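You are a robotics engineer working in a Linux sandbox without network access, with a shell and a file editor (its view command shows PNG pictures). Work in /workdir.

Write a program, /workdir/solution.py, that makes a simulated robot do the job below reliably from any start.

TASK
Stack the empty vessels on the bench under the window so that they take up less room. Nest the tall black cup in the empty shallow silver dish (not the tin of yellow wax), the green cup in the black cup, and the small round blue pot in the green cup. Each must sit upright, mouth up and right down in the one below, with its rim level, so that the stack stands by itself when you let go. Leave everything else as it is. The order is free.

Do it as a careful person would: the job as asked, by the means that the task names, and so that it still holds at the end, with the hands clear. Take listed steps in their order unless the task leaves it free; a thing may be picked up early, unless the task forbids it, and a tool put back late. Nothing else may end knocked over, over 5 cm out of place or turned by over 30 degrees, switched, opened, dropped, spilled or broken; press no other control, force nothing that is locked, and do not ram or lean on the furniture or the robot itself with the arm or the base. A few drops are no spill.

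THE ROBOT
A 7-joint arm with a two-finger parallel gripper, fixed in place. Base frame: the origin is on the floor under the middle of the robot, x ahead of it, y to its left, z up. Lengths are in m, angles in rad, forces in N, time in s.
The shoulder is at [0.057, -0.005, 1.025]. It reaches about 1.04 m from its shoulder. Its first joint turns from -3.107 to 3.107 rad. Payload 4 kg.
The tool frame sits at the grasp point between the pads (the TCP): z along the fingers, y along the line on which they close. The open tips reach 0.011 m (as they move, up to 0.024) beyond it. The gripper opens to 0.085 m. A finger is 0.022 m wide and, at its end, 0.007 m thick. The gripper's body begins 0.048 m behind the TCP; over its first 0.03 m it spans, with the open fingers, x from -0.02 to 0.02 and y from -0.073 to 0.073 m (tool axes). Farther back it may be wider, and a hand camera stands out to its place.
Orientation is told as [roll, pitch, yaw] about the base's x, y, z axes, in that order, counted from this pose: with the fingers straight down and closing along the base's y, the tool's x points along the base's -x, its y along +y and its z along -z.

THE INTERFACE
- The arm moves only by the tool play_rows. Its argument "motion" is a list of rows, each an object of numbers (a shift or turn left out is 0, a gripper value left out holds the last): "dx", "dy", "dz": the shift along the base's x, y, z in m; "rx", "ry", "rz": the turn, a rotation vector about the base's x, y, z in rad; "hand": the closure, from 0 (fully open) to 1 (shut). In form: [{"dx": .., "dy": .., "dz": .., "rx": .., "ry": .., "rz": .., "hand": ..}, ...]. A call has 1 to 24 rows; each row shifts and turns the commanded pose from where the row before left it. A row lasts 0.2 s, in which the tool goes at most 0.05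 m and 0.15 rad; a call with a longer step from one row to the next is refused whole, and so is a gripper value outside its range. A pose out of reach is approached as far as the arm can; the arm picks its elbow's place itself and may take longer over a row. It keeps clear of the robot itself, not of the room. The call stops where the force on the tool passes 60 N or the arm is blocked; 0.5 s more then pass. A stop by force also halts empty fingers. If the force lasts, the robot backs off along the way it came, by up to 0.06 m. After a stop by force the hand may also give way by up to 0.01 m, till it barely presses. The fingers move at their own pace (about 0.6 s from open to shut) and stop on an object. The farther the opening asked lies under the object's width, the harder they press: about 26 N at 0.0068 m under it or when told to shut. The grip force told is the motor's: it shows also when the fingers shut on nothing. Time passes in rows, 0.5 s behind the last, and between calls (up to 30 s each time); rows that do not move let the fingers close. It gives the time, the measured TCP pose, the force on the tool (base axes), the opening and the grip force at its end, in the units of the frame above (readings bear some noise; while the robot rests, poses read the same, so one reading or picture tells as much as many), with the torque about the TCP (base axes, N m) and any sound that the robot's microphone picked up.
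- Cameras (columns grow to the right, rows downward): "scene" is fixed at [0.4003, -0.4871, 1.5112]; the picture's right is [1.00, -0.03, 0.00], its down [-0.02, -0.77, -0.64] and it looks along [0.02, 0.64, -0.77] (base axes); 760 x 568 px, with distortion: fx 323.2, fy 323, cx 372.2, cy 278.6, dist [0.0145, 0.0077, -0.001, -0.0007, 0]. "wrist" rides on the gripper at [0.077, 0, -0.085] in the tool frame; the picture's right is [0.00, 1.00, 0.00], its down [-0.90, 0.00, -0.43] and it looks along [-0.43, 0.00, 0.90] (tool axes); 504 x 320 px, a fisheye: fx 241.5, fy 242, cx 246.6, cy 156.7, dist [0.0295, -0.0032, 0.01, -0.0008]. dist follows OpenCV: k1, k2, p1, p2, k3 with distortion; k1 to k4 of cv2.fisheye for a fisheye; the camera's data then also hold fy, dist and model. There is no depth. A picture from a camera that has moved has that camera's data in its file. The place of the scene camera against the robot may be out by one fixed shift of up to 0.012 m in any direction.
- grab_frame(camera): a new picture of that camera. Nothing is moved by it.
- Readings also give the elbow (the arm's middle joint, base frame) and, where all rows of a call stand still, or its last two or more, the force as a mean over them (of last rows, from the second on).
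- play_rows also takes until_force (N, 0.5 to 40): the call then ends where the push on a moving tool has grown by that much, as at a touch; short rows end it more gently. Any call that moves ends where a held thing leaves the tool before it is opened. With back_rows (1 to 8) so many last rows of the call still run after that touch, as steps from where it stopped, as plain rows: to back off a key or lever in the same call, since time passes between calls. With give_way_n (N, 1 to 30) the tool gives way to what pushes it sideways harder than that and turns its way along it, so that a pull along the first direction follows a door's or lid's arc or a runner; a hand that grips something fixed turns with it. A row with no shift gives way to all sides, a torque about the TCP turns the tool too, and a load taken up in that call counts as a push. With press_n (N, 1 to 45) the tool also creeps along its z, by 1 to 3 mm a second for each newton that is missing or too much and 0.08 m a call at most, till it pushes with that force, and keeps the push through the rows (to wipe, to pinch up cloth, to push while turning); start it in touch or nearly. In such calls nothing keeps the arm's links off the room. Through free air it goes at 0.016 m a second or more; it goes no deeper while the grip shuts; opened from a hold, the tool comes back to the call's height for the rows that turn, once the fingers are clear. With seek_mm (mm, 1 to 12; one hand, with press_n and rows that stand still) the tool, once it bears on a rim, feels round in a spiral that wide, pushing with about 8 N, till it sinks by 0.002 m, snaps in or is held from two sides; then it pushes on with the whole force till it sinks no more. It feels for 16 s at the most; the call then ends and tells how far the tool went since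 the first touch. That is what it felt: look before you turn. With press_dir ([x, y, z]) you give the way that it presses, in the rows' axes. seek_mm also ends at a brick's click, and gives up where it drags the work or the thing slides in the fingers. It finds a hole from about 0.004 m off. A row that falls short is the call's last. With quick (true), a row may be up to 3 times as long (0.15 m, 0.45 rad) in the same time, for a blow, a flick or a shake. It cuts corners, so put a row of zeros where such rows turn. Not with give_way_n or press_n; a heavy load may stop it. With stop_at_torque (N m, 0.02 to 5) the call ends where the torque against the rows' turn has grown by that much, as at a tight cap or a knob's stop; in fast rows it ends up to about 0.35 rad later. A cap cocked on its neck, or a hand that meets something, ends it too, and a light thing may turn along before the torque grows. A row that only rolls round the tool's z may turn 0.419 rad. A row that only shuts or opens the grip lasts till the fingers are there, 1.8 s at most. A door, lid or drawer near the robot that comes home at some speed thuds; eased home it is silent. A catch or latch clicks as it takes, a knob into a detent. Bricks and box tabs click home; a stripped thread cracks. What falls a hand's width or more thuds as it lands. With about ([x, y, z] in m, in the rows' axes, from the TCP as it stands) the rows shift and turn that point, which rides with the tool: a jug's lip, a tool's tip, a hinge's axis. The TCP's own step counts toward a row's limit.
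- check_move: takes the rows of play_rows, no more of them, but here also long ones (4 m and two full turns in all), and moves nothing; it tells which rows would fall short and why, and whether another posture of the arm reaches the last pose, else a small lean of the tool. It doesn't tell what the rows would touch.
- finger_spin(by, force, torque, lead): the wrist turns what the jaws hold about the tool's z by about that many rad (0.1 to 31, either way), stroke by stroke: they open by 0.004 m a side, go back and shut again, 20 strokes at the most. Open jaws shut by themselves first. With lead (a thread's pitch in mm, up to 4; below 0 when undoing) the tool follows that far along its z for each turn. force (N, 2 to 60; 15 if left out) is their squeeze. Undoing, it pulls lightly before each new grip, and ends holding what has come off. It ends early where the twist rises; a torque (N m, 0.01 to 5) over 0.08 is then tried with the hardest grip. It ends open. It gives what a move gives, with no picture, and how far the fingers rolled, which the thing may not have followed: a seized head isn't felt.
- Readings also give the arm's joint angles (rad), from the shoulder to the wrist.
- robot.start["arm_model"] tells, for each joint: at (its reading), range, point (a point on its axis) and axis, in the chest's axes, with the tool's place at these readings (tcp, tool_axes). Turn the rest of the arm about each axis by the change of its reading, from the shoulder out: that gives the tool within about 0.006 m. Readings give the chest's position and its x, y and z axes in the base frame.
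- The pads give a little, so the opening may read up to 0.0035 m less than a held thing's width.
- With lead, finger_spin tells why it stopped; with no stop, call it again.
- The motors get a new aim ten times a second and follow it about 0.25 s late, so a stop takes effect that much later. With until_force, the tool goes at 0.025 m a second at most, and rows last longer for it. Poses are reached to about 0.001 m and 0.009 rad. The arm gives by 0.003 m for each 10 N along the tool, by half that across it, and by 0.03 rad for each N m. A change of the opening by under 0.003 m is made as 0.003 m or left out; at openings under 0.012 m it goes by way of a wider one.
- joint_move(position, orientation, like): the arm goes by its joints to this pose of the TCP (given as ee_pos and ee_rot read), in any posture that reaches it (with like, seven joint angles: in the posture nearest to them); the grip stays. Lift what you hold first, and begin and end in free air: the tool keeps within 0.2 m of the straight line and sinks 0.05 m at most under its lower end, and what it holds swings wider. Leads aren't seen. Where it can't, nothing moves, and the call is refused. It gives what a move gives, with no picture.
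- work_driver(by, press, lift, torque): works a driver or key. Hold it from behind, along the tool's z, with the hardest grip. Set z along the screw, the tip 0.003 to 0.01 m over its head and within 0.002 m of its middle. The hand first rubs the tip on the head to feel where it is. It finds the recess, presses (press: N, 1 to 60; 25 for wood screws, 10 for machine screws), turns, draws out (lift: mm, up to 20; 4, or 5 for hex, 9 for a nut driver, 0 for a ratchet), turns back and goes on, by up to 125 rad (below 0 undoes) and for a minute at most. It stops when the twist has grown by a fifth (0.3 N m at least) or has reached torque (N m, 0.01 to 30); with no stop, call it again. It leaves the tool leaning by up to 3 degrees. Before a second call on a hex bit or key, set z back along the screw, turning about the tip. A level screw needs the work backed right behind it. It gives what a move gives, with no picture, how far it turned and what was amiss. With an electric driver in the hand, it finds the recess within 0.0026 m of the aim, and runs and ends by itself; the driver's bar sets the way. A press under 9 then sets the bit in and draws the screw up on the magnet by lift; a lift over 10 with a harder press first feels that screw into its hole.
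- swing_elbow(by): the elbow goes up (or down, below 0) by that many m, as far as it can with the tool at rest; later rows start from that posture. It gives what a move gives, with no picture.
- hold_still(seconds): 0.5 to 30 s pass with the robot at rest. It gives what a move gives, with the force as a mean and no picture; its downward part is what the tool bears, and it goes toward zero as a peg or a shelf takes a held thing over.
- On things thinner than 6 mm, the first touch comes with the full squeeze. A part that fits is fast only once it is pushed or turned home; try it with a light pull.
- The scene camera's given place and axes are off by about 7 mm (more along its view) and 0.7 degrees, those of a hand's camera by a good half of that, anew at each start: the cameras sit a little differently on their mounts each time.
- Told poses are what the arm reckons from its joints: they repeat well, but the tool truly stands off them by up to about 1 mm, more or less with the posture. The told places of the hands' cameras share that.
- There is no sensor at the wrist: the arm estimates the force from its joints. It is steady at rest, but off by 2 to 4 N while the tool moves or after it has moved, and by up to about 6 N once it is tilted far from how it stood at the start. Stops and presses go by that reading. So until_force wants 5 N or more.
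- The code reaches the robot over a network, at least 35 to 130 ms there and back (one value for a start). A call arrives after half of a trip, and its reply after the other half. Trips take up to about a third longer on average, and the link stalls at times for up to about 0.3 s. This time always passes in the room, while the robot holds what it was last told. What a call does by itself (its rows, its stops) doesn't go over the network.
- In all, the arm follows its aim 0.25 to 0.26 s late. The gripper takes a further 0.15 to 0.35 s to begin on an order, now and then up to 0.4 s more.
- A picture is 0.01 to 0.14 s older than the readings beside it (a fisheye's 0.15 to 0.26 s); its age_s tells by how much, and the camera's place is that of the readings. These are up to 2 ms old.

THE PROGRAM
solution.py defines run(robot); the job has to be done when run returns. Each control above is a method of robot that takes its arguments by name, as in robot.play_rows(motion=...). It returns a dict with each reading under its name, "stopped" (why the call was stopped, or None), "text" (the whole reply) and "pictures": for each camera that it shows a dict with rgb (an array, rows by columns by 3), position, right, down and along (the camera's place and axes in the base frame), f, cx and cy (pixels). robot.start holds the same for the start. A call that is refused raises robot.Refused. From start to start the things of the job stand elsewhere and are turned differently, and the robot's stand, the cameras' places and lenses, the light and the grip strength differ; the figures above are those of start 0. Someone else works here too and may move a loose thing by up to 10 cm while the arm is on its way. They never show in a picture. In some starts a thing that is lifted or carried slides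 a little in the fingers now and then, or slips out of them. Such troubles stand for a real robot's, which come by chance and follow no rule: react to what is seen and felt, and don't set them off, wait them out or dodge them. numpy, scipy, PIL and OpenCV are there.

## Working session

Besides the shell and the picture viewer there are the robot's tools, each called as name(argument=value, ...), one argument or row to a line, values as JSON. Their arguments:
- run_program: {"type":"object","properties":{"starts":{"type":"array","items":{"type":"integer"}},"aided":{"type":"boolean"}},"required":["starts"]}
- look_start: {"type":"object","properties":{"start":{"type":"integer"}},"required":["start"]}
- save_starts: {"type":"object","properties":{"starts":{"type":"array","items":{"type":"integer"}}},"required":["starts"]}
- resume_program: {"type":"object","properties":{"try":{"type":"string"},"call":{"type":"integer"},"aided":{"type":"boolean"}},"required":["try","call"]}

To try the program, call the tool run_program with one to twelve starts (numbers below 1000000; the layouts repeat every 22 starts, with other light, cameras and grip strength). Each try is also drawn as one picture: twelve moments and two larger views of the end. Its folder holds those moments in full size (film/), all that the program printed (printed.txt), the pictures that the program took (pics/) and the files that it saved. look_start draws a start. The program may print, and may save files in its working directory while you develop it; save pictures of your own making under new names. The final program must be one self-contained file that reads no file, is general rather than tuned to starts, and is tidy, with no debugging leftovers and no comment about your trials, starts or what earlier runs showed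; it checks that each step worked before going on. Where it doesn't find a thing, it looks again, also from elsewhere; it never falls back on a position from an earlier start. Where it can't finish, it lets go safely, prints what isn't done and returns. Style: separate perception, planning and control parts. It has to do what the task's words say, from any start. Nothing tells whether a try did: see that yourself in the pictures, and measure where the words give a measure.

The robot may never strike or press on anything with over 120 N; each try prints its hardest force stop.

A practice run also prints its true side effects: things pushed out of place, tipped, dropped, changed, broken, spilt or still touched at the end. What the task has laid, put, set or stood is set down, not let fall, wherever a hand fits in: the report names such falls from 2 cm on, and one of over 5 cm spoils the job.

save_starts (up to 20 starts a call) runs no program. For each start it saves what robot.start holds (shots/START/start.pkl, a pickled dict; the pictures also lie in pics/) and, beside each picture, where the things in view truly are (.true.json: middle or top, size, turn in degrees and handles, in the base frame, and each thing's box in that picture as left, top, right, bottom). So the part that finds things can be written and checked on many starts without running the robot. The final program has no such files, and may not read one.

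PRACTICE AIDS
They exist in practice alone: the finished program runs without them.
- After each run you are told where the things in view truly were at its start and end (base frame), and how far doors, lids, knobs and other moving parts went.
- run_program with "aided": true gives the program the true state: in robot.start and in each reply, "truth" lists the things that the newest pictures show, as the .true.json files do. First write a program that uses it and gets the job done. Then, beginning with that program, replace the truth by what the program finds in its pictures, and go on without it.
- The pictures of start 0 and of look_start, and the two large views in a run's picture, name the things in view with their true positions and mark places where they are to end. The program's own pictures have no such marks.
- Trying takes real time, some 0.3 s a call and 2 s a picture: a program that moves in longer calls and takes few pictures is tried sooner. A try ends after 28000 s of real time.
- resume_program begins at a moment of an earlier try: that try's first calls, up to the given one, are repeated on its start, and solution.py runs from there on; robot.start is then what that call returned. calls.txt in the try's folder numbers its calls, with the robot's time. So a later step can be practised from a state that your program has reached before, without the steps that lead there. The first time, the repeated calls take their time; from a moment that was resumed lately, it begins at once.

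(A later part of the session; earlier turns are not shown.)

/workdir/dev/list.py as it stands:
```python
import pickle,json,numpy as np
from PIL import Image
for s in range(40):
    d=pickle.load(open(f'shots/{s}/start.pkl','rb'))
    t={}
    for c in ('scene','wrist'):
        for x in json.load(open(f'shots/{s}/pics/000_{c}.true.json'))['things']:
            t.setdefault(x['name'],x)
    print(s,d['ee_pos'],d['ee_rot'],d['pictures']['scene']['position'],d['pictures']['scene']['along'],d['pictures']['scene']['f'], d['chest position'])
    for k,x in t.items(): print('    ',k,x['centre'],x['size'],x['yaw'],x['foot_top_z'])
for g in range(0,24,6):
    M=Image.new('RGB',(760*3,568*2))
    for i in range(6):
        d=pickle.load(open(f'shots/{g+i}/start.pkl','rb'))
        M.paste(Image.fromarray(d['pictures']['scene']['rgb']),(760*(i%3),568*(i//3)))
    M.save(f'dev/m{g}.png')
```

```bash
cd /workdir; sed -i "s/for k,x in t.items(): print('    ',k,x\['centre'\],x\['size'\],x\['yaw'\],x\['foot_top_z'\])/for k,x in t.items(): print('    ',k,[x.get(a) for a in ('centre','size','yaw')] if 'size' in x else x)/" dev/list.py; python3 dev/list.py
```

```text
0 [0.265, -0.2672, 1.2013] [0.0, 0.0, 0.002] [ 0.4003 -0.4871  1.5112] [ 0.017   0.6411 -0.7672] 323.2 [-0.0, -0.0001, 1.0248]
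     mixing cup [[0.403, 0.228, 0.955], [0.11, 0.107, 0.11], -121.0]
     hard oil dish [[0.527, -0.022, 0.918], [0.11, 0.108, 0.036], 0.0]
     plaster cup [[0.412, -0.215, 0.945], [0.104, 0.101, 0.09], -74.0]
     back box [[0.375, -0.348, 0.923], [0.068, 0.068, 0.045], -123.0]
1 [0.1694, 0.3358, 1.2012] [0.0, 0.0, 0.0] [0.3964 0.4936 1.5079] [-0.1805 -0.3148 -0.9318] 291.0 [0.0001, 0.0002, 1.0247]
     mixing cup [[0.31, 0.424, 0.955], [0.11, 0.107, 0.11], -114.0]
     hard oil dish [[0.247, 0.279, 0.918], [0.11, 0.108, 0.036], -46.0]
     plaster cup [[0.433, 0.127, 0.945], [0.104, 0.101, 0.09], -121.0]
     back box [[0.585, -0.018, 0.923], [0.068, 0.068, 0.045], -47.0]
     mixer paddle {'name': 'mixer paddle', 'centre': [0.198, 0.622, 1.172], 'moves': 'turns', 'axis': [0.0, 0.0, 1.0], 'pivot': [0.198, 0.622, 1.2], 'now': 0.0, 'shut_open': [0.0, 360.0], 'box': [534, 381, 721, 441]}
     filler mixer head {'name': 'filler mixer head', 'centre': [0.219, 0.643, 1.394], 'handles': [[0.141, 0.566, 1.4]], 'moves': 'slides', 'axis': [0.0, 0.0, -1.0], 'now': 0.0, 'shut_open': [0.0, 0.17], 'box': [711, 345, 782, 497]}
     filler mixer speed dial {'name': 'filler mixer speed dial', 'centre': [0.317, 0.631, 0.98], 'handles': [[0.311, 0.625, 0.98]], 'moves': 'turns', 'axis': [0.71, 0.71, 0.0], 'pivot': [0.324, 0.638, 0.98], 'now': 0.0, 'shut_open': [0.0, 150.0], 'box': [445, 438, 466, 460]}
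2 [0.3629, -0.0995, 1.2016] [0.002, -0.002, 0.0] [0.0582 0.4891 1.5118] [ 0.4088 -0.5396 -0.736 ] 321.3 [-0.0, -0.0001, 1.0251]
     mixing cup [[0.359, 0.295, 0.955], [0.11, 0.107, 0.11], 42.0]
     hard oil dish [[0.467, 0.404, 0.918], [0.11, 0.108, 0.036], -31.0]
     plaster cup [[0.67, 0.116, 0.945], [0.104, 0.101, 0.09], 40.0]
     back box [[0.689, -0.028, 0.923], [0.068, 0.068, 0.045], 105.0]
3 [0.3127, 0.3373, 1.2009] [0.0, 0.0, 0.002] [0.3986 0.4885 1.5102] [-0.0714 -0.5683 -0.8197] 283.8 [-0.0001, -0.0, 1.0249]
     mixing cup [[0.421, 0.371, 0.955], [0.11, 0.107, 0.11], 135.0]
     hard oil dish [[0.384, 0.112, 0.918], [0.11, 0.108, 0.036], 8.0]
     plaster cup [[0.432, -0.053, 0.945], [0.104, 0.101, 0.09], -73.0]
     back box [[0.379, -0.276, 0.923], [0.068, 0.068, 0.045], -153.0]
     mixer paddle {'name': 'mixer paddle', 'centre': [0.63, 0.3, 1.172], 'moves': 'turns', 'axis': [0.0, 0.0, 1.0], 'pivot': [0.63, 0.3, 1.2], 'now': 0.0, 'shut_open': [0.0, 360.0], 'box': [85, 263, 216, 366]}
     filler mixer head {'name': 'filler mixer head', 'centre': [0.659, 0.3, 1.394], 'handles': [[0.55, 0.3, 1.4]], 'moves': 'slides', 'axis': [0.0, 0.0, -1.0], 'now': 0.0, 'shut_open': [0.0, 0.17], 'box': [-38, 69, 126, 287]}
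4 [0.0446, 0.3734, 1.2012] [0.0, 0.0, 0.0] [0.0477 0.6413 1.6686] [-0.1123 -0.4279 -0.8968] 357.3 [-0.0, 0.0001, 1.0249]
     mixing cup [[0.061, 0.641, 0.955], [0.11, 0.107, 0.11], 131.0]
     hard oil dish [[0.354, 0.329, 0.918], [0.11, 0.108, 0.036], 165.0]
     plaster cup [[0.503, 0.243, 0.945], [0.104, 0.101, 0.09], -47.0]
     back box [[0.576, 0.071, 0.923], [0.068, 0.068, 0.045], 60.0]
     mixer paddle {'name': 'mixer paddle', 'centre': [0.339, 0.622, 1.172], 'moves': 'turns', 'axis': [0.0, 0.0, 1.0], 'pivot': [0.339, 0.622, 1.2], 'now': 0.0, 'shut_open': [0.0, 360.0], 'box': [63, 477, 173, 531]}
5 [0.3558, 0.1221, 1.2019] [0.0, -0.002, 0.0] [ 0.4035 -0.6353  1.5133] [ 0.1755  0.7267 -0.6642] 293.9 [-0.0, 0.0001, 1.0247]
     mixing cup [[0.406, 0.197, 0.955], [0.11, 0.107, 0.11], -31.0]
     hard oil dish [[0.611, 0.111, 0.918], [0.11, 0.108, 0.036], -6.0]
     plaster cup [[0.475, -0.105, 0.945], [0.104, 0.101, 0.09], 24.0]
     back box [[0.438, -0.387, 0.923], [0.068, 0.068, 0.045], -19.0]
     mixer paddle {'name': 'mixer paddle', 'centre': [0.63, 0.3, 1.172], 'moves': 'turns', 'axis': [0.0, 0.0, 1.0], 'pivot': [0.63, 0.3, 1.2], 'now': 0.0, 'shut_open': [0.0, 360.0], 'box': [366, 105, 384, 179]}
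     filler mixer head {'name': 'filler mixer head', 'centre': [0.659, 0.3, 1.394], 'handles': [[0.55, 0.3, 1.4]], 'moves': 'slides', 'axis': [0.0, 0.0, -1.0], 'now': 0.0, 'shut_open': [0.0, 0.17], 'box': [342, 35, 431, 105]}
     filler mixer speed dial {'name': 'filler mixer speed dial', 'centre': [0.72, 0.222, 0.98], 'handles': [[0.712, 0.222, 0.98]], 'moves': 'turns', 'axis': [1.0, 0.0, 0.0], 'pivot': [0.73, 0.222, 0.98], 'now': 0.0, 'shut_open': [0.0, 150.0], 'box': [400, 214, 409, 222]}
6 [0.1839, 0.3282, 1.2013] [0.0, 0.0, 0.0] [0.3955 0.6457 1.6676] [-0.2234 -0.2162 -0.9504] 334.3 [0.0, 0.0001, 1.0249]
     mixing cup [[0.295, 0.394, 0.955], [0.11, 0.107, 0.11], -36.0]
     hard oil dish [[0.439, 0.467, 0.918], [0.11, 0.108, 0.036], 98.0]
     plaster cup [[0.407, 0.277, 0.945], [0.104, 0.101, 0.09], -135.0]
     back box [[0.63, 0.097, 0.923], [0.068, 0.068, 0.045], 129.0]
     mixer paddle {'name': 'mixer paddle', 'centre': [0.269, 0.622, 1.172], 'moves': 'turns', 'axis': [0.0, 0.0, 1.0], 'pivot': [0.269, 0.622, 1.2], 'now': 0.0, 'shut_open': [0.0, 360.0], 'box': [399, 308, 423, 339]}
     filler mixer head {'name': 'filler mixer head', 'centre': [0.289, 0.643, 1.394], 'handles': [[0.212, 0.566, 1.4]], 'moves': 'slides', 'axis': [0.0, 0.0, -1.0], 'now': 0.0, 'shut_open': [0.0, 0.17], 'box': [398, 158, 545, 440]}
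     filler mixer speed dial {'name': 'filler mixer speed dial', 'centre': [0.387, 0.631, 0.98], 'handles': [[0.382, 0.625, 0.98]], 'moves': 'turns', 'axis': [0.71, 0.71, 0.0], 'pivot': [0.395, 0.638, 0.98], 'now': 0.0, 'shut_open': [0.0, 150.0], 'box': [363, 373, 378, 386]}
7 [0.3262, -0.1874, 1.2011] [0.0, 0.0, 0.0] [ 0.0509 -0.4893  1.5096] [ 0.0464  0.5274 -0.8484] 318.4 [-0.0, 0.0001, 1.0247]
     mixing cup [[0.375, 0.405, 0.955], [0.11, 0.107, 0.11], 110.0]
     hard oil dish [[0.371, 0.023, 0.918], [0.11, 0.108, 0.036], -172.0]
     plaster cup [[0.343, -0.259, 0.945], [0.104, 0.101, 0.09], 110.0]
     back box [[0.39, -0.418, 0.923], [0.068, 0.068, 0.045], -94.0]
     oil brush [[0.59, -0.19, 0.908], [0.22, 0.051, 0.017], -86.0]
     wax sponge {'name': 'wax sponge', 'centre': [0.59, -0.41, 0.916], 'corners': [[0.556, -0.451, 0.929], [0.615, -0.457, 0.903], [0.625, -0.368, 0.903], [0.565, -0.362, 0.903]], 'top_z': 0.932, 'box': [643, 372, 723, 435]}
8 [0.2913, 0.2374, 1.2372] [0.0, 0.0, 0.002] [0.4009 0.6414 1.6685] [ 0.0484 -0.4292 -0.9019] 384.3 [0.0001, -0.0, 1.0249]
     mixing cup [[0.403, 0.197, 0.955], [0.11, 0.107, 0.11], 100.0]
     hard oil dish [[0.565, 0.023, 0.918], [0.11, 0.108, 0.036], 96.0]
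     plaster cup [[0.483, -0.12, 0.945], [0.104, 0.101, 0.09], -7.0]
     back box [[0.474, -0.308, 0.923], [0.068, 0.068, 0.045], -129.0]
     mixer paddle {'name': 'mixer paddle', 'centre': [0.63, 0.25, 1.172], 'moves': 'turns', 'axis': [0.0, 0.0, 1.0], 'pivot': [0.63, 0.25, 1.2], 'now': 0.0, 'shut_open': [0.0, 360.0], 'box': [229, 128, 282, 221]}
     filler mixer head {'name': 'filler mixer head', 'centre': [0.659, 0.25, 1.394], 'handles': [[0.55, 0.25, 1.4]], 'moves': 'slides', 'axis': [0.0, 0.0, -1.0], 'now': 0.0, 'shut_open': [0.0, 0.17], 'box': [28, -22, 283, 131]}
9 [0.3206, 0.1968, 1.2011] [0.0, 0.0, 0.0] [ 0.2259 -0.6358  1.5136] [ 0.2923  0.7005 -0.6511] 376.0 [0.0001, -0.0, 1.0248]
     mixing cup [[0.487, 0.433, 0.955], [0.11, 0.107, 0.11], -52.0]
     hard oil dish [[0.356, 0.108, 0.918], [0.11, 0.108, 0.036], 17.0]
     plaster cup [[0.463, -0.099, 0.945], [0.104, 0.101, 0.09], 175.0]
     back box [[0.357, -0.343, 0.923], [0.068, 0.068, 0.045], 62.0]
     mixer paddle {'name': 'mixer paddle', 'centre': [0.58, 0.25, 1.172], 'moves': 'turns', 'axis': [0.0, 0.0, 1.0], 'pivot': [0.58, 0.25, 1.2], 'now': 0.0, 'shut_open': [0.0, 360.0], 'box': [357, 66, 379, 158]}
     filler mixer head {'name': 'filler mixer head', 'centre': [0.609, 0.25, 1.394], 'handles': [[0.5, 0.25, 1.4]], 'moves': 'slides', 'axis': [0.0, 0.0, -1.0], 'now': 0.0, 'shut_open': [0.0, 0.17], 'box': [320, -13, 431, 66]}
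     filler mixer speed dial {'name': 'filler mixer speed dial', 'centre': [0.67, 0.172, 0.98], 'handles': [[0.662, 0.172, 0.98]], 'moves': 'turns', 'axis': [1.0, 0.0, 0.0], 'pivot': [0.68, 0.172, 0.98], 'now': 0.0, 'shut_open': [0.0, 150.0], 'box': [403, 199, 415, 210]}
10 [0.3448, 0.1495, 1.2631] [-0.002, 0.0, 0.002] [0.3971 0.4893 1.5098] [-0.146  -0.5307 -0.8349] 313.5 [-0.0, 0.0, 1.0247]
     mixing cup [[0.301, 0.399, 0.955], [0.11, 0.107, 0.11], -160.0]
     hard oil dish [[0.392, 0.247, 0.918], [0.11, 0.108, 0.036], 17.0]
     plaster cup [[0.469, 0.115, 0.945], [0.104, 0.101, 0.09], -122.0]
     back box [[0.542, -0.086, 0.923], [0.068, 0.068, 0.045], 158.0]
     oil brush [[0.552, 0.283, 0.908], [0.22, 0.051, 0.017], -41.0]
11 [0.2444, -0.287, 1.2014] [-0.002, 0.0, 0.002] [ 0.3917 -0.6422  1.51  ] [-0.4142  0.3863 -0.8241] 310.0 [0.0001, 0.0, 1.0248]
     mixing cup [[0.355, 0.257, 0.955], [0.11, 0.107, 0.11], -95.0]
     hard oil dish [[0.487, 0.051, 0.918], [0.11, 0.108, 0.036], -109.0]
     plaster cup [[0.425, -0.217, 0.945], [0.104, 0.101, 0.09], 83.0]
     back box [[0.363, -0.424, 0.923], [0.068, 0.068, 0.045], -80.0]
12 [0.3551, -0.1246, 1.2013] [0.0, 0.0, 0.0] [0.4039 0.4898 1.6697] [ 0.1944 -0.5034 -0.8419] 294.7 [-0.0001, -0.0, 1.0249]
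     mixing cup [[0.306, 0.388, 0.955], [0.11, 0.107, 0.11], 80.0]
     hard oil dish [[0.395, 0.225, 0.918], [0.11, 0.108, 0.036], 21.0]
     plaster cup [[0.547, 0.13, 0.945], [0.104, 0.101, 0.09], 30.0]
     back box [[0.692, 0.058, 0.923], [0.068, 0.068, 0.045], 147.0]
13 [0.2248, -0.3017, 1.2336] [0.0, 0.0, 0.0] [0.3977 0.634  1.5146] [-0.1131 -0.7937 -0.5977] 403.0 [0.0002, 0.0002, 1.0248]
     mixing cup [[0.438, 0.232, 0.955], [0.11, 0.107, 0.11], 112.0]
     hard oil dish [[0.413, 0.009, 0.918], [0.11, 0.108, 0.036], -22.0]
     plaster cup [[0.52, -0.289, 0.945], [0.104, 0.101, 0.09], 7.0]
     back box [[0.525, -0.456, 0.923], [0.068, 0.068, 0.045], 28.0]
14 [0.2868, -0.2443, 1.2016] [-0.002, -0.002, 0.002] [0.398  0.484  1.5146] [-0.0982 -0.7931 -0.6012] 296.1 [0.0, 0.0, 1.0249]
     mixing cup [[0.443, 0.177, 0.955], [0.11, 0.107, 0.11], -10.0]
     hard oil dish [[0.574, 0.01, 0.918], [0.11, 0.108, 0.036], -73.0]
     plaster cup [[0.437, -0.173, 0.945], [0.104, 0.101, 0.09], 131.0]
     back box [[0.395, -0.383, 0.923], [0.068, 0.068, 0.045], 1.0]
15 [0.3745, 0.0441, 1.2017] [0.0, -0.003, 0.0] [ 0.4058 -0.6374  1.5121] [ 0.29    0.6234 -0.7261] 336.5 [0.0001, -0.0001, 1.0249]
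     mixing cup [[0.432, 0.136, 0.955], [0.11, 0.107, 0.11], -97.0]
     hard oil dish [[0.464, 0.0, 0.918], [0.11, 0.108, 0.036], -180.0]
     plaster cup [[0.418, -0.196, 0.945], [0.104, 0.101, 0.09], -73.0]
     back box [[0.472, -0.473, 0.923], [0.068, 0.068, 0.045], -25.0]
     mixer paddle {'name': 'mixer paddle', 'centre': [0.63, 0.2, 1.172], 'moves': 'turns', 'axis': [0.0, 0.0, 1.0], 'pivot': [0.63, 0.2, 1.2], 'now': 0.0, 'shut_open': [0.0, 360.0], 'box': [308, 54, 332, 150]}
     filler mixer head {'name': 'filler mixer head', 'centre': [0.659, 0.2, 1.394], 'handles': [[0.55, 0.2, 1.4]], 'moves': 'slides', 'axis': [0.0, 0.0, -1.0], 'now': 0.0, 'shut_open': [0.0, 0.17], 'box': [255, -15, 373, 54]}
     filler mixer speed dial {'name': 'filler mixer speed dial', 'centre': [0.72, 0.122, 0.98], 'handles': [[0.712, 0.122, 0.98]], 'moves': 'turns', 'axis': [1.0, 0.0, 0.0], 'pivot': [0.73, 0.122, 0.98], 'now': 0.0, 'shut_open': [0.0, 150.0], 'box': [359, 190, 371, 201]}
16 [0.3706, -0.0646, 1.2013] [0.0, 0.0, 0.0] [ 0.0607 -0.6399  1.5129] [ 0.5297  0.505  -0.6814] 368.1 [0.0, 0.0001, 1.0249]
     mixing cup [[0.416, 0.446, 0.955], [0.11, 0.107, 0.11], 173.0]
     hard oil dish [[0.361, 0.061, 0.918], [0.11, 0.108, 0.036], -40.0]
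     plaster cup [[0.374, -0.193, 0.945], [0.104, 0.101, 0.09], 56.0]
     back box [[0.322, -0.368, 0.923], [0.068, 0.068, 0.045], 4.0]
     mixer paddle {'name': 'mixer paddle', 'centre': [0.58, 0.25, 1.172], 'moves': 'turns', 'axis': [0.0, 0.0, 1.0], 'pivot': [0.58, 0.25, 1.2], 'now': 0.0, 'shut_open': [0.0, 360.0]}
     oil brush [[0.59, -0.19, 0.908], [0.22, 0.051, 0.017], -86.0]
     filler mixer head {'name': 'filler mixer head', 'centre': [0.609, 0.25, 1.394], 'handles': [[0.5, 0.25, 1.4]], 'moves': 'slides', 'axis': [0.0, 0.0, -1.0], 'now': 0.0, 'shut_open': [0.0, 0.17], 'box': [187, -15, 296, 47]}
     filler mixer speed dial {'name': 'filler mixer speed dial', 'centre': [0.67, 0.172, 0.98], 'handles': [[0.662, 0.172, 0.98]], 'moves': 'turns', 'axis': [1.0, 0.0, 0.0], 'pivot': [0.68, 0.172, 0.98], 'now': 0.0, 'shut_open': [0.0, 150.0], 'box': [307, 173, 319, 184]}
17 [0.3724, -0.0544, 1.2309] [0.002, 0.0, -0.002] [0.4014 0.4903 1.6691] [ 0.0702 -0.4812 -0.8738] 351.6 [-0.0002, 0.0001, 1.0247]
     mixing cup [[0.278, 0.291, 0.955], [0.11, 0.107, 0.11], 137.0]
     hard oil dish [[0.429, 0.445, 0.918], [0.11, 0.108, 0.036], 175.0]
     plaster cup [[0.473, 0.175, 0.945], [0.104, 0.101, 0.09], -168.0]
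     back box [[0.614, 0.094, 0.923], [0.068, 0.068, 0.045], 54.0]
18 [0.315, -0.2057, 1.2252] [0.0, 0.0, 0.0] [ 0.3988 -0.636   1.5123] [-0.0591  0.6948 -0.7167] 374.3 [-0.0, 0.0, 1.0247]
     mixing cup [[0.458, 0.201, 0.955], [0.11, 0.107, 0.11], -83.0]
     hard oil dish [[0.526, 0.036, 0.918], [0.11, 0.108, 0.036], 63.0]
     plaster cup [[0.55, -0.199, 0.945], [0.104, 0.101, 0.09], 50.0]
     back box [[0.555, -0.348, 0.923], [0.068, 0.068, 0.045], 81.0]
19 [0.3243, 0.1912, 1.2013] [0.0, 0.0, 0.0] [0.394  0.6387 1.5111] [-0.3012 -0.5597 -0.772 ] 351.0 [-0.0002, 0.0002, 1.0248]
     mixing cup [[0.349, 0.297, 0.955], [0.11, 0.107, 0.11], -139.0]
     hard oil dish [[0.493, 0.044, 0.918], [0.11, 0.108, 0.036], -41.0]
     plaster cup [[0.455, -0.161, 0.945], [0.104, 0.101, 0.09], 111.0]
     back box [[0.342, -0.294, 0.923], [0.068, 0.068, 0.045], 162.0]
     mixer paddle {'name': 'mixer paddle', 'centre': [0.58, 0.25, 1.172], 'moves': 'turns', 'axis': [0.0, 0.0, 1.0], 'pivot': [0.58, 0.25, 1.2], 'now': 0.0, 'shut_open': [0.0, 360.0], 'box': [-25, 197, 132, 337]}
     filler mixer head {'name': 'filler mixer head', 'centre': [0.609, 0.25, 1.394], 'handles': [[0.5, 0.25, 1.4]], 'moves': 'slides', 'axis': [0.0, 0.0, -1.0], 'now': 0.0, 'shut_open': [0.0, 0.17], 'box': [-31, 27, 15, 199]}
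     filler mixer speed dial {'name': 'filler mixer speed dial', 'centre': [0.67, 0.172, 0.98], 'handles': [[0.662, 0.172, 0.98]], 'moves': 'turns', 'axis': [1.0, 0.0, 0.0], 'pivot': [0.68, 0.172, 0.98], 'now': 0.0, 'shut_open': [0.0, 150.0], 'box': [78, 340, 101, 359]}
20 [0.3612, 0.1051, 1.2016] [0.002, 0.0, -0.003] [0.0626 0.648  1.6712] [ 0.6289 -0.1003 -0.771 ] 255.1 [-0.0, -0.0001, 1.025]
     mixing cup [[0.107, 0.576, 0.955], [0.11, 0.107, 0.11], -70.0]
     hard oil dish [[0.269, 0.392, 0.918], [0.11, 0.108, 0.036], -90.0]
     plaster cup [[0.458, 0.332, 0.945], [0.104, 0.101, 0.09], -113.0]
     back box [[0.6, 0.141, 0.923], [0.068, 0.068, 0.045], 172.0]
21 [0.3731, 0.2676, 1.2011] [0.0, 0.0, 0.002] [ 0.4038 -0.4867  1.512 ] [ 0.1913  0.6574 -0.7288] 299.0 [0.0001, 0.0001, 1.0247]
     mixing cup [[0.146, 0.495, 0.955], [0.11, 0.107, 0.11], 107.0]
     hard oil dish [[0.372, 0.354, 0.918], [0.11, 0.108, 0.036], -124.0]
     plaster cup [[0.446, 0.214, 0.945], [0.104, 0.101, 0.09], 92.0]
     back box [[0.646, -0.003, 0.923], [0.068, 0.068, 0.045], 123.0]
     mixer paddle {'name': 'mixer paddle', 'centre': [0.339, 0.622, 1.172], 'moves': 'turns', 'axis': [0.0, 0.0, 1.0], 'pivot': [0.339, 0.622, 1.2], 'now': 0.0, 'shut_open': [0.0, 360.0], 'box': [253, 97, 260, 131]}
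     oil brush [[0.658, 0.318, 0.908], [0.22, 0.051, 0.017], -41.0]
     filler mixer head {'name': 'filler mixer head', 'centre': [0.36, 0.643, 1.394], 'handles': [[0.283, 0.566, 1.4]], 'moves': 'slides', 'axis': [0.0, 0.0, -1.0], 'now': 0.0, 'shut_open': [0.0, 0.17], 'box': [190, -19, 277, 51]}
     filler mixer speed dial {'name': 'filler mixer speed dial', 'centre': [0.458, 0.631, 0.98], 'handles': [[0.453, 0.625, 0.98]], 'moves': 'turns', 'axis': [0.71, 0.71, 0.0], 'pivot': [0.465, 0.638, 0.98], 'now': 0.0, 'shut_open': [0.0, 150.0], 'box': [299, 155, 309, 164]}
22 [0.3585, -0.2879, 1.2017] [0.0, 0.0, 0.002] [0.4049 0.6352 1.674 ] [ 0.2471 -0.7364 -0.6298] 335.0 [-0.0, -0.0001, 1.0248]
     mixing cup [[0.403, 0.228, 0.955], [0.11, 0.107, 0.11], -121.0]
     hard oil dish [[0.527, -0.022, 0.918], [0.11, 0.108, 0.036], 0.0]
     plaster cup [[0.412, -0.215, 0.945], [0.104, 0.101, 0.09], -74.0]
     back box [[0.375, -0.348, 0.923], [0.068, 0.068, 0.045], -123.0]
     oil brush [[0.64, -0.24, 0.908], [0.22, 0.051, 0.017], -86.0]
     wax sponge {'name': 'wax sponge', 'centre': [0.64, -0.46, 0.916], 'corners': [[0.606, -0.501, 0.929], [0.665, -0.507, 0.903], [0.675, -0.418, 0.903], [0.615, -0.412, 0.903]], 'top_z': 0.932, 'box': [390, 241, 413, 262]}
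23 [0.3592, 0.1134, 1.2232] [0.002, -0.002, 0.0] [0.3921 0.4923 1.5098] [-0.3922 -0.3808 -0.8373] 292.7 [0.0001, 0.0001, 1.0247]
     mixing cup [[0.31, 0.424, 0.955], [0.11, 0.107, 0.11], -114.0]
     hard oil dish [[0.247, 0.279, 0.918], [0.11, 0.108, 0.036], -46.0]
     plaster cup [[0.433, 0.127, 0.945], [0.104, 0.101, 0.09], -121.0]
     back box [[0.585, -0.018, 0.923], [0.068, 0.068, 0.045], -47.0]
     oil brush [[0.516, 0.318, 0.908], [0.22, 0.051, 0.017], -41.0]
     wax sponge {'name': 'wax sponge', 'centre': [0.672, 0.163, 0.916], 'corners': [[0.677, 0.109, 0.929], [0.723, 0.147, 0.903], [0.667, 0.216, 0.903], [0.62, 0.179, 0.903]], 'top_z': 0.932, 'box': [62, 433, 154, 489]}
24 [0.3711, -0.0621, 1.2015] [0.0, 0.0, 0.0] [0.0653 0.4968 1.6739] [ 0.7578 -0.1561 -0.6335] 319.1 [0.0, 0.0, 1.0248]
     mixing cup [[0.359, 0.295, 0.955], [0.11, 0.107, 0.11], 42.0]
     hard oil dish [[0.467, 0.404, 0.918], [0.11, 0.108, 0.036], -31.0]
     plaster cup [[0.67, 0.116, 0.945], [0.104, 0.101, 0.09], 40.0]
     back box [[0.689, -0.028, 0.923], [0.068, 0.068, 0.045], 105.0]
25 [0.3669, -0.0816, 1.2014] [0.0, 0.0, -0.002] [0.4031 0.637  1.5115] [ 0.1544 -0.6426 -0.7505] 299.1 [-0.0002, 0.0001, 1.0249]
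     mixing cup [[0.421, 0.371, 0.955], [0.11, 0.107, 0.11], 134.0]
     hard oil dish [[0.384, 0.112, 0.918], [0.11, 0.108, 0.036], 8.0]
     plaster cup [[0.432, -0.053, 0.945], [0.104, 0.101, 0.09], -73.0]
     back box [[0.379, -0.276, 0.923], [0.068, 0.068, 0.045], -153.0]
     oil brush [[0.64, -0.14, 0.908], [0.22, 0.051, 0.017], -86.0]
26 [0.0665, 0.3698, 1.2016] [0.002, 0.0, 0.0] [0.0565 0.4976 1.5078] [ 0.3223 -0.1216 -0.9388] 292.1 [-0.0, -0.0, 1.0248]
     mixing cup [[0.061, 0.641, 0.955], [0.11, 0.107, 0.11], 131.0]
     hard oil dish [[0.354, 0.329, 0.918], [0.11, 0.108, 0.036], 165.0]
     plaster cup [[0.503, 0.243, 0.945], [0.104, 0.101, 0.09], -47.0]
     back box [[0.576, 0.071, 0.923], [0.068, 0.068, 0.045], 60.0]
     mixer paddle {'name': 'mixer paddle', 'centre': [0.339, 0.622, 1.172], 'moves': 'turns', 'axis': [0.0, 0.0, 1.0], 'pivot': [0.339, 0.622, 1.2], 'now': 0.0, 'shut_open': [0.0, 360.0], 'box': [105, 103, 238, 240]}
     filler mixer head {'name': 'filler mixer head', 'centre': [0.36, 0.643, 1.394], 'handles': [[0.283, 0.566, 1.4]], 'moves': 'slides', 'axis': [0.0, 0.0, -1.0], 'now': 0.0, 'shut_open': [0.0, 0.17], 'box': [-51, -38, 141, 119]}
27 [0.334, -0.1752, 1.2008] [0.0, 0.0, -0.002] [0.3919 0.4906 1.5108] [-0.3999 -0.4652 -0.7897] 308.1 [-0.0002, -0.0, 1.0249]
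     mixing cup [[0.406, 0.197, 0.955], [0.11, 0.107, 0.11], -31.0]
     hard oil dish [[0.611, 0.111, 0.918], [0.11, 0.108, 0.036], -6.0]
     plaster cup [[0.475, -0.105, 0.945], [0.104, 0.101, 0.09], 24.0]
     back box [[0.438, -0.387, 0.923], [0.068, 0.068, 0.045], -19.0]
     oil brush [[0.64, -0.14, 0.908], [0.22, 0.051, 0.017], -86.0]
28 [0.3639, 0.0949, 1.2011] [0.002, 0.0, 0.0] [0.4022 0.4902 1.5092] [ 0.1117 -0.4834 -0.8682] 312.0 [0.0001, 0.0001, 1.0247]
     mixing cup [[0.295, 0.394, 0.955], [0.11, 0.107, 0.11], -36.0]
     hard oil dish [[0.439, 0.467, 0.918], [0.11, 0.108, 0.036], 98.0]
     plaster cup [[0.407, 0.277, 0.945], [0.104, 0.101, 0.09], -135.0]
     back box [[0.63, 0.097, 0.923], [0.068, 0.068, 0.045], 129.0]
     oil brush [[0.587, 0.318, 0.908], [0.22, 0.051, 0.017], -41.0]
29 [0.2956, -0.2333, 1.2312] [0.0, 0.0, 0.0] [0.3899 0.4931 1.6707] [-0.498  -0.3462 -0.7951] 275.0 [-0.0001, 0.0001, 1.0248]
     mixing cup [[0.375, 0.405, 0.955], [0.11, 0.107, 0.11], 110.0]
     hard oil dish [[0.371, 0.023, 0.918], [0.11, 0.108, 0.036], -172.0]
     plaster cup [[0.343, -0.259, 0.945], [0.104, 0.101, 0.09], 110.0]
     back box [[0.39, -0.418, 0.923], [0.068, 0.068, 0.045], -94.0]
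     oil brush [[0.59, -0.19, 0.908], [0.22, 0.051, 0.017], -86.0]
30 [0.2507, -0.2804, 1.2224] [0.0, 0.0, 0.0] [0.3995 0.6356 1.5127] [-0.0268 -0.7171 -0.6965] 310.3 [0.0001, -0.0001, 1.0249]
     mixing cup [[0.403, 0.197, 0.955], [0.11, 0.107, 0.11], 100.0]
     hard oil dish [[0.565, 0.023, 0.918], [0.11, 0.108, 0.036], 96.0]
     plaster cup [[0.483, -0.12, 0.945], [0.104, 0.101, 0.09], -7.0]
     back box [[0.474, -0.308, 0.923], [0.068, 0.068, 0.045], -129.0]
31 [0.3285, -0.1832, 1.2012] [0.0, 0.0, 0.002] [0.2327 0.4939 1.5124] [ 0.6332 -0.3032 -0.7121] 261.6 [0.0001, -0.0, 1.0249]
     mixing cup [[0.487, 0.433, 0.955], [0.11, 0.107, 0.11], -52.0]
     hard oil dish [[0.356, 0.108, 0.918], [0.11, 0.108, 0.036], 17.0]
     plaster cup [[0.463, -0.099, 0.945], [0.104, 0.101, 0.09], 175.0]
     back box [[0.357, -0.343, 0.923], [0.068, 0.068, 0.045], 62.0]
     oil brush [[0.59, -0.19, 0.908], [0.22, 0.051, 0.017], -86.0]
     wax sponge {'name': 'wax sponge', 'centre': [0.59, -0.41, 0.916], 'corners': [[0.556, -0.451, 0.929], [0.615, -0.458, 0.903], [0.624, -0.369, 0.903], [0.565, -0.362, 0.903]], 'top_z': 0.932, 'box': [544, 238, 584, 261]}
32 [0.3334, 0.3171, 1.2011] [0.0, 0.002, -0.002] [ 0.4078 -0.6344  1.5167] [ 0.3899  0.7753 -0.4968] 311.7 [0.0001, 0.0, 1.0247]
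     mixing cup [[0.301, 0.399, 0.955], [0.11, 0.107, 0.11], -160.0]
     hard oil dish [[0.392, 0.247, 0.918], [0.11, 0.108, 0.036], 17.0]
     plaster cup [[0.469, 0.115, 0.945], [0.104, 0.101, 0.09], -122.0]
     back box [[0.542, -0.086, 0.923], [0.068, 0.068, 0.045], 158.0]
     mixer paddle {'name': 'mixer paddle', 'centre': [0.233, 0.587, 1.172], 'moves': 'turns', 'axis': [0.0, 0.0, 1.0], 'pivot': [0.233, 0.587, 1.2], 'now': 0.0, 'shut_open': [0.0, 360.0], 'box': [144, 183, 171, 239]}
     filler mixer speed dial {'name': 'filler mixer speed dial', 'centre': [0.352, 0.595, 0.98], 'handles': [[0.346, 0.59, 0.98]], 'moves': 'turns', 'axis': [0.71, 0.71, 0.0], 'pivot': [0.359, 0.602, 0.98], 'now': 0.0, 'shut_open': [0.0, 150.0], 'box': [206, 258, 216, 266]}
     filler mixer head {'name': 'filler mixer head', 'centre': [0.254, 0.608, 1.394], 'handles': [[0.177, 0.53, 1.4]], 'moves': 'slides', 'axis': [0.0, 0.0, -1.0], 'now': 0.0, 'shut_open': [0.0, 0.17], 'box': [89, 124, 175, 174]}
     oil brush [[0.552, 0.283, 0.908], [0.22, 0.051, 0.017], -41.0]
33 [0.3894, 0.2435, 1.2012] [-0.002, 0.0, 0.002] [ 0.0549 -0.4866  1.5124] [ 0.2418  0.6656 -0.7061] 341.9 [-0.0, 0.0, 1.0249]
     mixing cup [[0.355, 0.257, 0.955], [0.11, 0.107, 0.11], -95.0]
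     hard oil dish [[0.487, 0.051, 0.918], [0.11, 0.108, 0.036], -109.0]
     plaster cup [[0.425, -0.217, 0.945], [0.104, 0.101, 0.09], 83.0]
     back box [[0.363, -0.424, 0.923], [0.068, 0.068, 0.045], -80.0]
     mixer paddle {'name': 'mixer paddle', 'centre': [0.58, 0.25, 1.172], 'moves': 'turns', 'axis': [0.0, 0.0, 1.0], 'pivot': [0.58, 0.25, 1.2], 'now': 0.0, 'shut_open': [0.0, 360.0], 'box': [460, 53, 493, 151]}
     filler mixer head {'name': 'filler mixer head', 'centre': [0.609, 0.25, 1.394], 'handles': [[0.5, 0.25, 1.4]], 'moves': 'slides', 'axis': [0.0, 0.0, -1.0], 'now': 0.0, 'shut_open': [0.0, 0.17], 'box': [454, -16, 573, 54]}
     filler mixer speed dial {'name': 'filler mixer speed dial', 'centre': [0.67, 0.172, 0.98], 'handles': [[0.662, 0.172, 0.98]], 'moves': 'turns', 'axis': [1.0, 0.0, 0.0], 'pivot': [0.68, 0.172, 0.98], 'now': 0.0, 'shut_open': [0.0, 150.0], 'box': [498, 193, 511, 204]}
34 [0.3759, 0.0186, 1.2394] [0.0, -0.002, 0.0] [0.0636 0.6466 1.6722] [ 0.6774 -0.1686 -0.716 ] 344.8 [0.0001, -0.0002, 1.0248]
     mixing cup [[0.306, 0.388, 0.955], [0.11, 0.107, 0.11], 80.0]
     hard oil dish [[0.395, 0.225, 0.918], [0.11, 0.108, 0.036], 21.0]
     plaster cup [[0.547, 0.13, 0.945], [0.104, 0.101, 0.09], 30.0]
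     back box [[0.692, 0.058, 0.923], [0.068, 0.068, 0.045], 147.0]
35 [0.377, -0.0095, 1.2013] [0.002, -0.004, 0.004] [ 0.2253 -0.6363  1.5129] [ 0.2619  0.6773 -0.6875] 371.5 [-0.0001, -0.0001, 1.0248]
     mixing cup [[0.438, 0.232, 0.955], [0.11, 0.107, 0.11], 112.0]
     hard oil dish [[0.413, 0.009, 0.918], [0.11, 0.108, 0.036], -22.0]
     plaster cup [[0.52, -0.289, 0.945], [0.104, 0.101, 0.09], 7.0]
     back box [[0.525, -0.456, 0.923], [0.068, 0.068, 0.045], 28.0]
     mixer paddle {'name': 'mixer paddle', 'centre': [0.63, 0.25, 1.172], 'moves': 'turns', 'axis': [0.0, 0.0, 1.0], 'pivot': [0.63, 0.25, 1.2], 'now': 0.0, 'shut_open': [0.0, 360.0], 'box': [383, 48, 405, 142]}
     filler mixer head {'name': 'filler mixer head', 'centre': [0.659, 0.25, 1.394], 'handles': [[0.55, 0.25, 1.4]], 'moves': 'slides', 'axis': [0.0, 0.0, -1.0], 'now': 0.0, 'shut_open': [0.0, 0.17], 'box': [354, -13, 464, 48]}
     oil brush [[0.64, -0.19, 0.908], [0.22, 0.051, 0.017], -86.0]
     filler mixer speed dial {'name': 'filler mixer speed dial', 'centre': [0.72, 0.172, 0.98], 'handles': [[0.712, 0.172, 0.98]], 'moves': 'turns', 'axis': [1.0, 0.0, 0.0], 'pivot': [0.73, 0.172, 0.98], 'now': 0.0, 'shut_open': [0.0, 150.0], 'box': [426, 184, 439, 195]}
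36 [0.3292, 0.1817, 1.2402] [0.0, 0.0, 0.005] [ 0.4039 -0.4869  1.512 ] [ 0.1912  0.6533 -0.7326] 304.5 [0.0001, -0.0001, 1.0248]
     mixing cup [[0.443, 0.177, 0.955], [0.11, 0.107, 0.11], -10.0]
     hard oil dish [[0.574, 0.01, 0.918], [0.11, 0.108, 0.036], -73.0]
     plaster cup [[0.437, -0.173, 0.945], [0.104, 0.101, 0.09], 131.0]
     back box [[0.395, -0.383, 0.923], [0.068, 0.068, 0.045], 1.0]
     mixer paddle {'name': 'mixer paddle', 'centre': [0.63, 0.2, 1.172], 'moves': 'turns', 'axis': [0.0, 0.0, 1.0], 'pivot': [0.63, 0.2, 1.2], 'now': 0.0, 'shut_open': [0.0, 360.0], 'box': [371, 82, 395, 179]}
     filler mixer head {'name': 'filler mixer head', 'centre': [0.659, 0.2, 1.394], 'handles': [[0.55, 0.2, 1.4]], 'moves': 'slides', 'axis': [0.0, 0.0, -1.0], 'now': 0.0, 'shut_open': [0.0, 0.17], 'box': [336, -16, 467, 81]}
37 [0.3762, 0.0143, 1.2012] [0.0, -0.002, 0.0] [ 0.4081 -0.4905  1.5109] [ 0.404   0.4745 -0.7821] 284.9 [0.0001, 0.0001, 1.0246]
     mixing cup [[0.432, 0.136, 0.955], [0.11, 0.107, 0.11], -97.0]
     hard oil dish [[0.464, 0.0, 0.918], [0.11, 0.108, 0.036], -180.0]
     plaster cup [[0.418, -0.196, 0.945], [0.104, 0.101, 0.09], -73.0]
     back box [[0.472, -0.473, 0.923], [0.068, 0.068, 0.045], -25.0]
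     mixer paddle {'name': 'mixer paddle', 'centre': [0.63, 0.2, 1.172], 'moves': 'turns', 'axis': [0.0, 0.0, 1.0], 'pivot': [0.63, 0.2, 1.2], 'now': 0.0, 'shut_open': [0.0, 360.0], 'box': [235, 81, 277, 177]}
     filler mixer head {'name': 'filler mixer head', 'centre': [0.659, 0.2, 1.394], 'handles': [[0.55, 0.2, 1.4]], 'moves': 'slides', 'axis': [0.0, 0.0, -1.0], 'now': 0.0, 'shut_open': [0.0, 0.17], 'box': [154, -19, 296, 83]}
     filler mixer speed dial {'name': 'filler mixer speed dial', 'centre': [0.72, 0.122, 0.98], 'handles': [[0.712, 0.122, 0.98]], 'moves': 'turns', 'axis': [1.0, 0.0, 0.0], 'pivot': [0.73, 0.122, 0.98], 'now': 0.0, 'shut_open': [0.0, 150.0], 'box': [314, 206, 325, 218]}
38 [0.4169, 0.1942, 1.2015] [0.0, 0.0, 0.0] [ 0.0613 -0.638   1.5152] [ 0.5618  0.5973 -0.5723] 386.5 [0.0001, -0.0, 1.0247]
     mixing cup [[0.416, 0.446, 0.955], [0.11, 0.107, 0.11], 173.0]
     hard oil dish [[0.361, 0.061, 0.918], [0.11, 0.108, 0.036], -40.0]
     plaster cup [[0.374, -0.193, 0.945], [0.104, 0.101, 0.09], 56.0]
     back box [[0.322, -0.368, 0.923], [0.068, 0.068, 0.045], 4.0]
     mixer paddle {'name': 'mixer paddle', 'centre': [0.58, 0.25, 1.172], 'moves': 'turns', 'axis': [0.0, 0.0, 1.0], 'pivot': [0.58, 0.25, 1.2], 'now': 0.0, 'shut_open': [0.0, 360.0], 'box': [281, 111, 302, 193]}
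     filler mixer head {'name': 'filler mixer head', 'centre': [0.609, 0.25, 1.394], 'handles': [[0.5, 0.25, 1.4]], 'moves': 'slides', 'axis': [0.0, 0.0, -1.0], 'now': 0.0, 'shut_open': [0.0, 0.17], 'box': [237, 38, 332, 111]}
     filler mixer speed dial {'name': 'filler mixer speed dial', 'centre': [0.67, 0.172, 0.98], 'handles': [[0.662, 0.172, 0.98]], 'moves': 'turns', 'axis': [1.0, 0.0, 0.0], 'pivot': [0.68, 0.172, 0.98], 'now': 0.0, 'shut_open': [0.0, 150.0], 'box': [332, 226, 344, 236]}
39 [0.1228, 0.3555, 1.2012] [0.0, 0.0, 0.0] [0.3979 0.4944 1.6674] [-0.1033 -0.2776 -0.9551] 337.6 [0.0, -0.0, 1.0247]
     mixing cup [[0.278, 0.291, 0.955], [0.11, 0.107, 0.11], 137.0]
     hard oil dish [[0.429, 0.445, 0.918], [0.11, 0.108, 0.036], 175.0]
     plaster cup [[0.473, 0.175, 0.945], [0.104, 0.101, 0.09], -168.0]
     back box [[0.614, 0.094, 0.923], [0.068, 0.068, 0.045], 54.0]
     mixer paddle {'name': 'mixer paddle', 'centre': [0.304, 0.587, 1.172], 'moves': 'turns', 'axis': [0.0, 0.0, 1.0], 'pivot': [0.304, 0.587, 1.2], 'now': 0.0, 'shut_open': [0.0, 360.0], 'box': [430, 397, 461, 438]}
     filler mixer head {'name': 'filler mixer head', 'centre': [0.325, 0.608, 1.394], 'handles': [[0.247, 0.53, 1.4]], 'moves': 'slides', 'axis': [0.0, 0.0, -1.0], 'now': 0.0, 'shut_open': [0.0, 0.17], 'box': [442, 327, 676, 576]}
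     filler mixer speed dial {'name': 'filler mixer speed dial', 'centre': [0.423, 0.595, 0.98], 'handles': [[0.417, 0.59, 0.98]], 'moves': 'turns', 'axis': [0.71, 0.71, 0.0], 'pivot': [0.43, 0.602, 0.98], 'now': 0.0, 'shut_open': [0.0, 150.0], 'box': [369, 427, 388, 446]}
```

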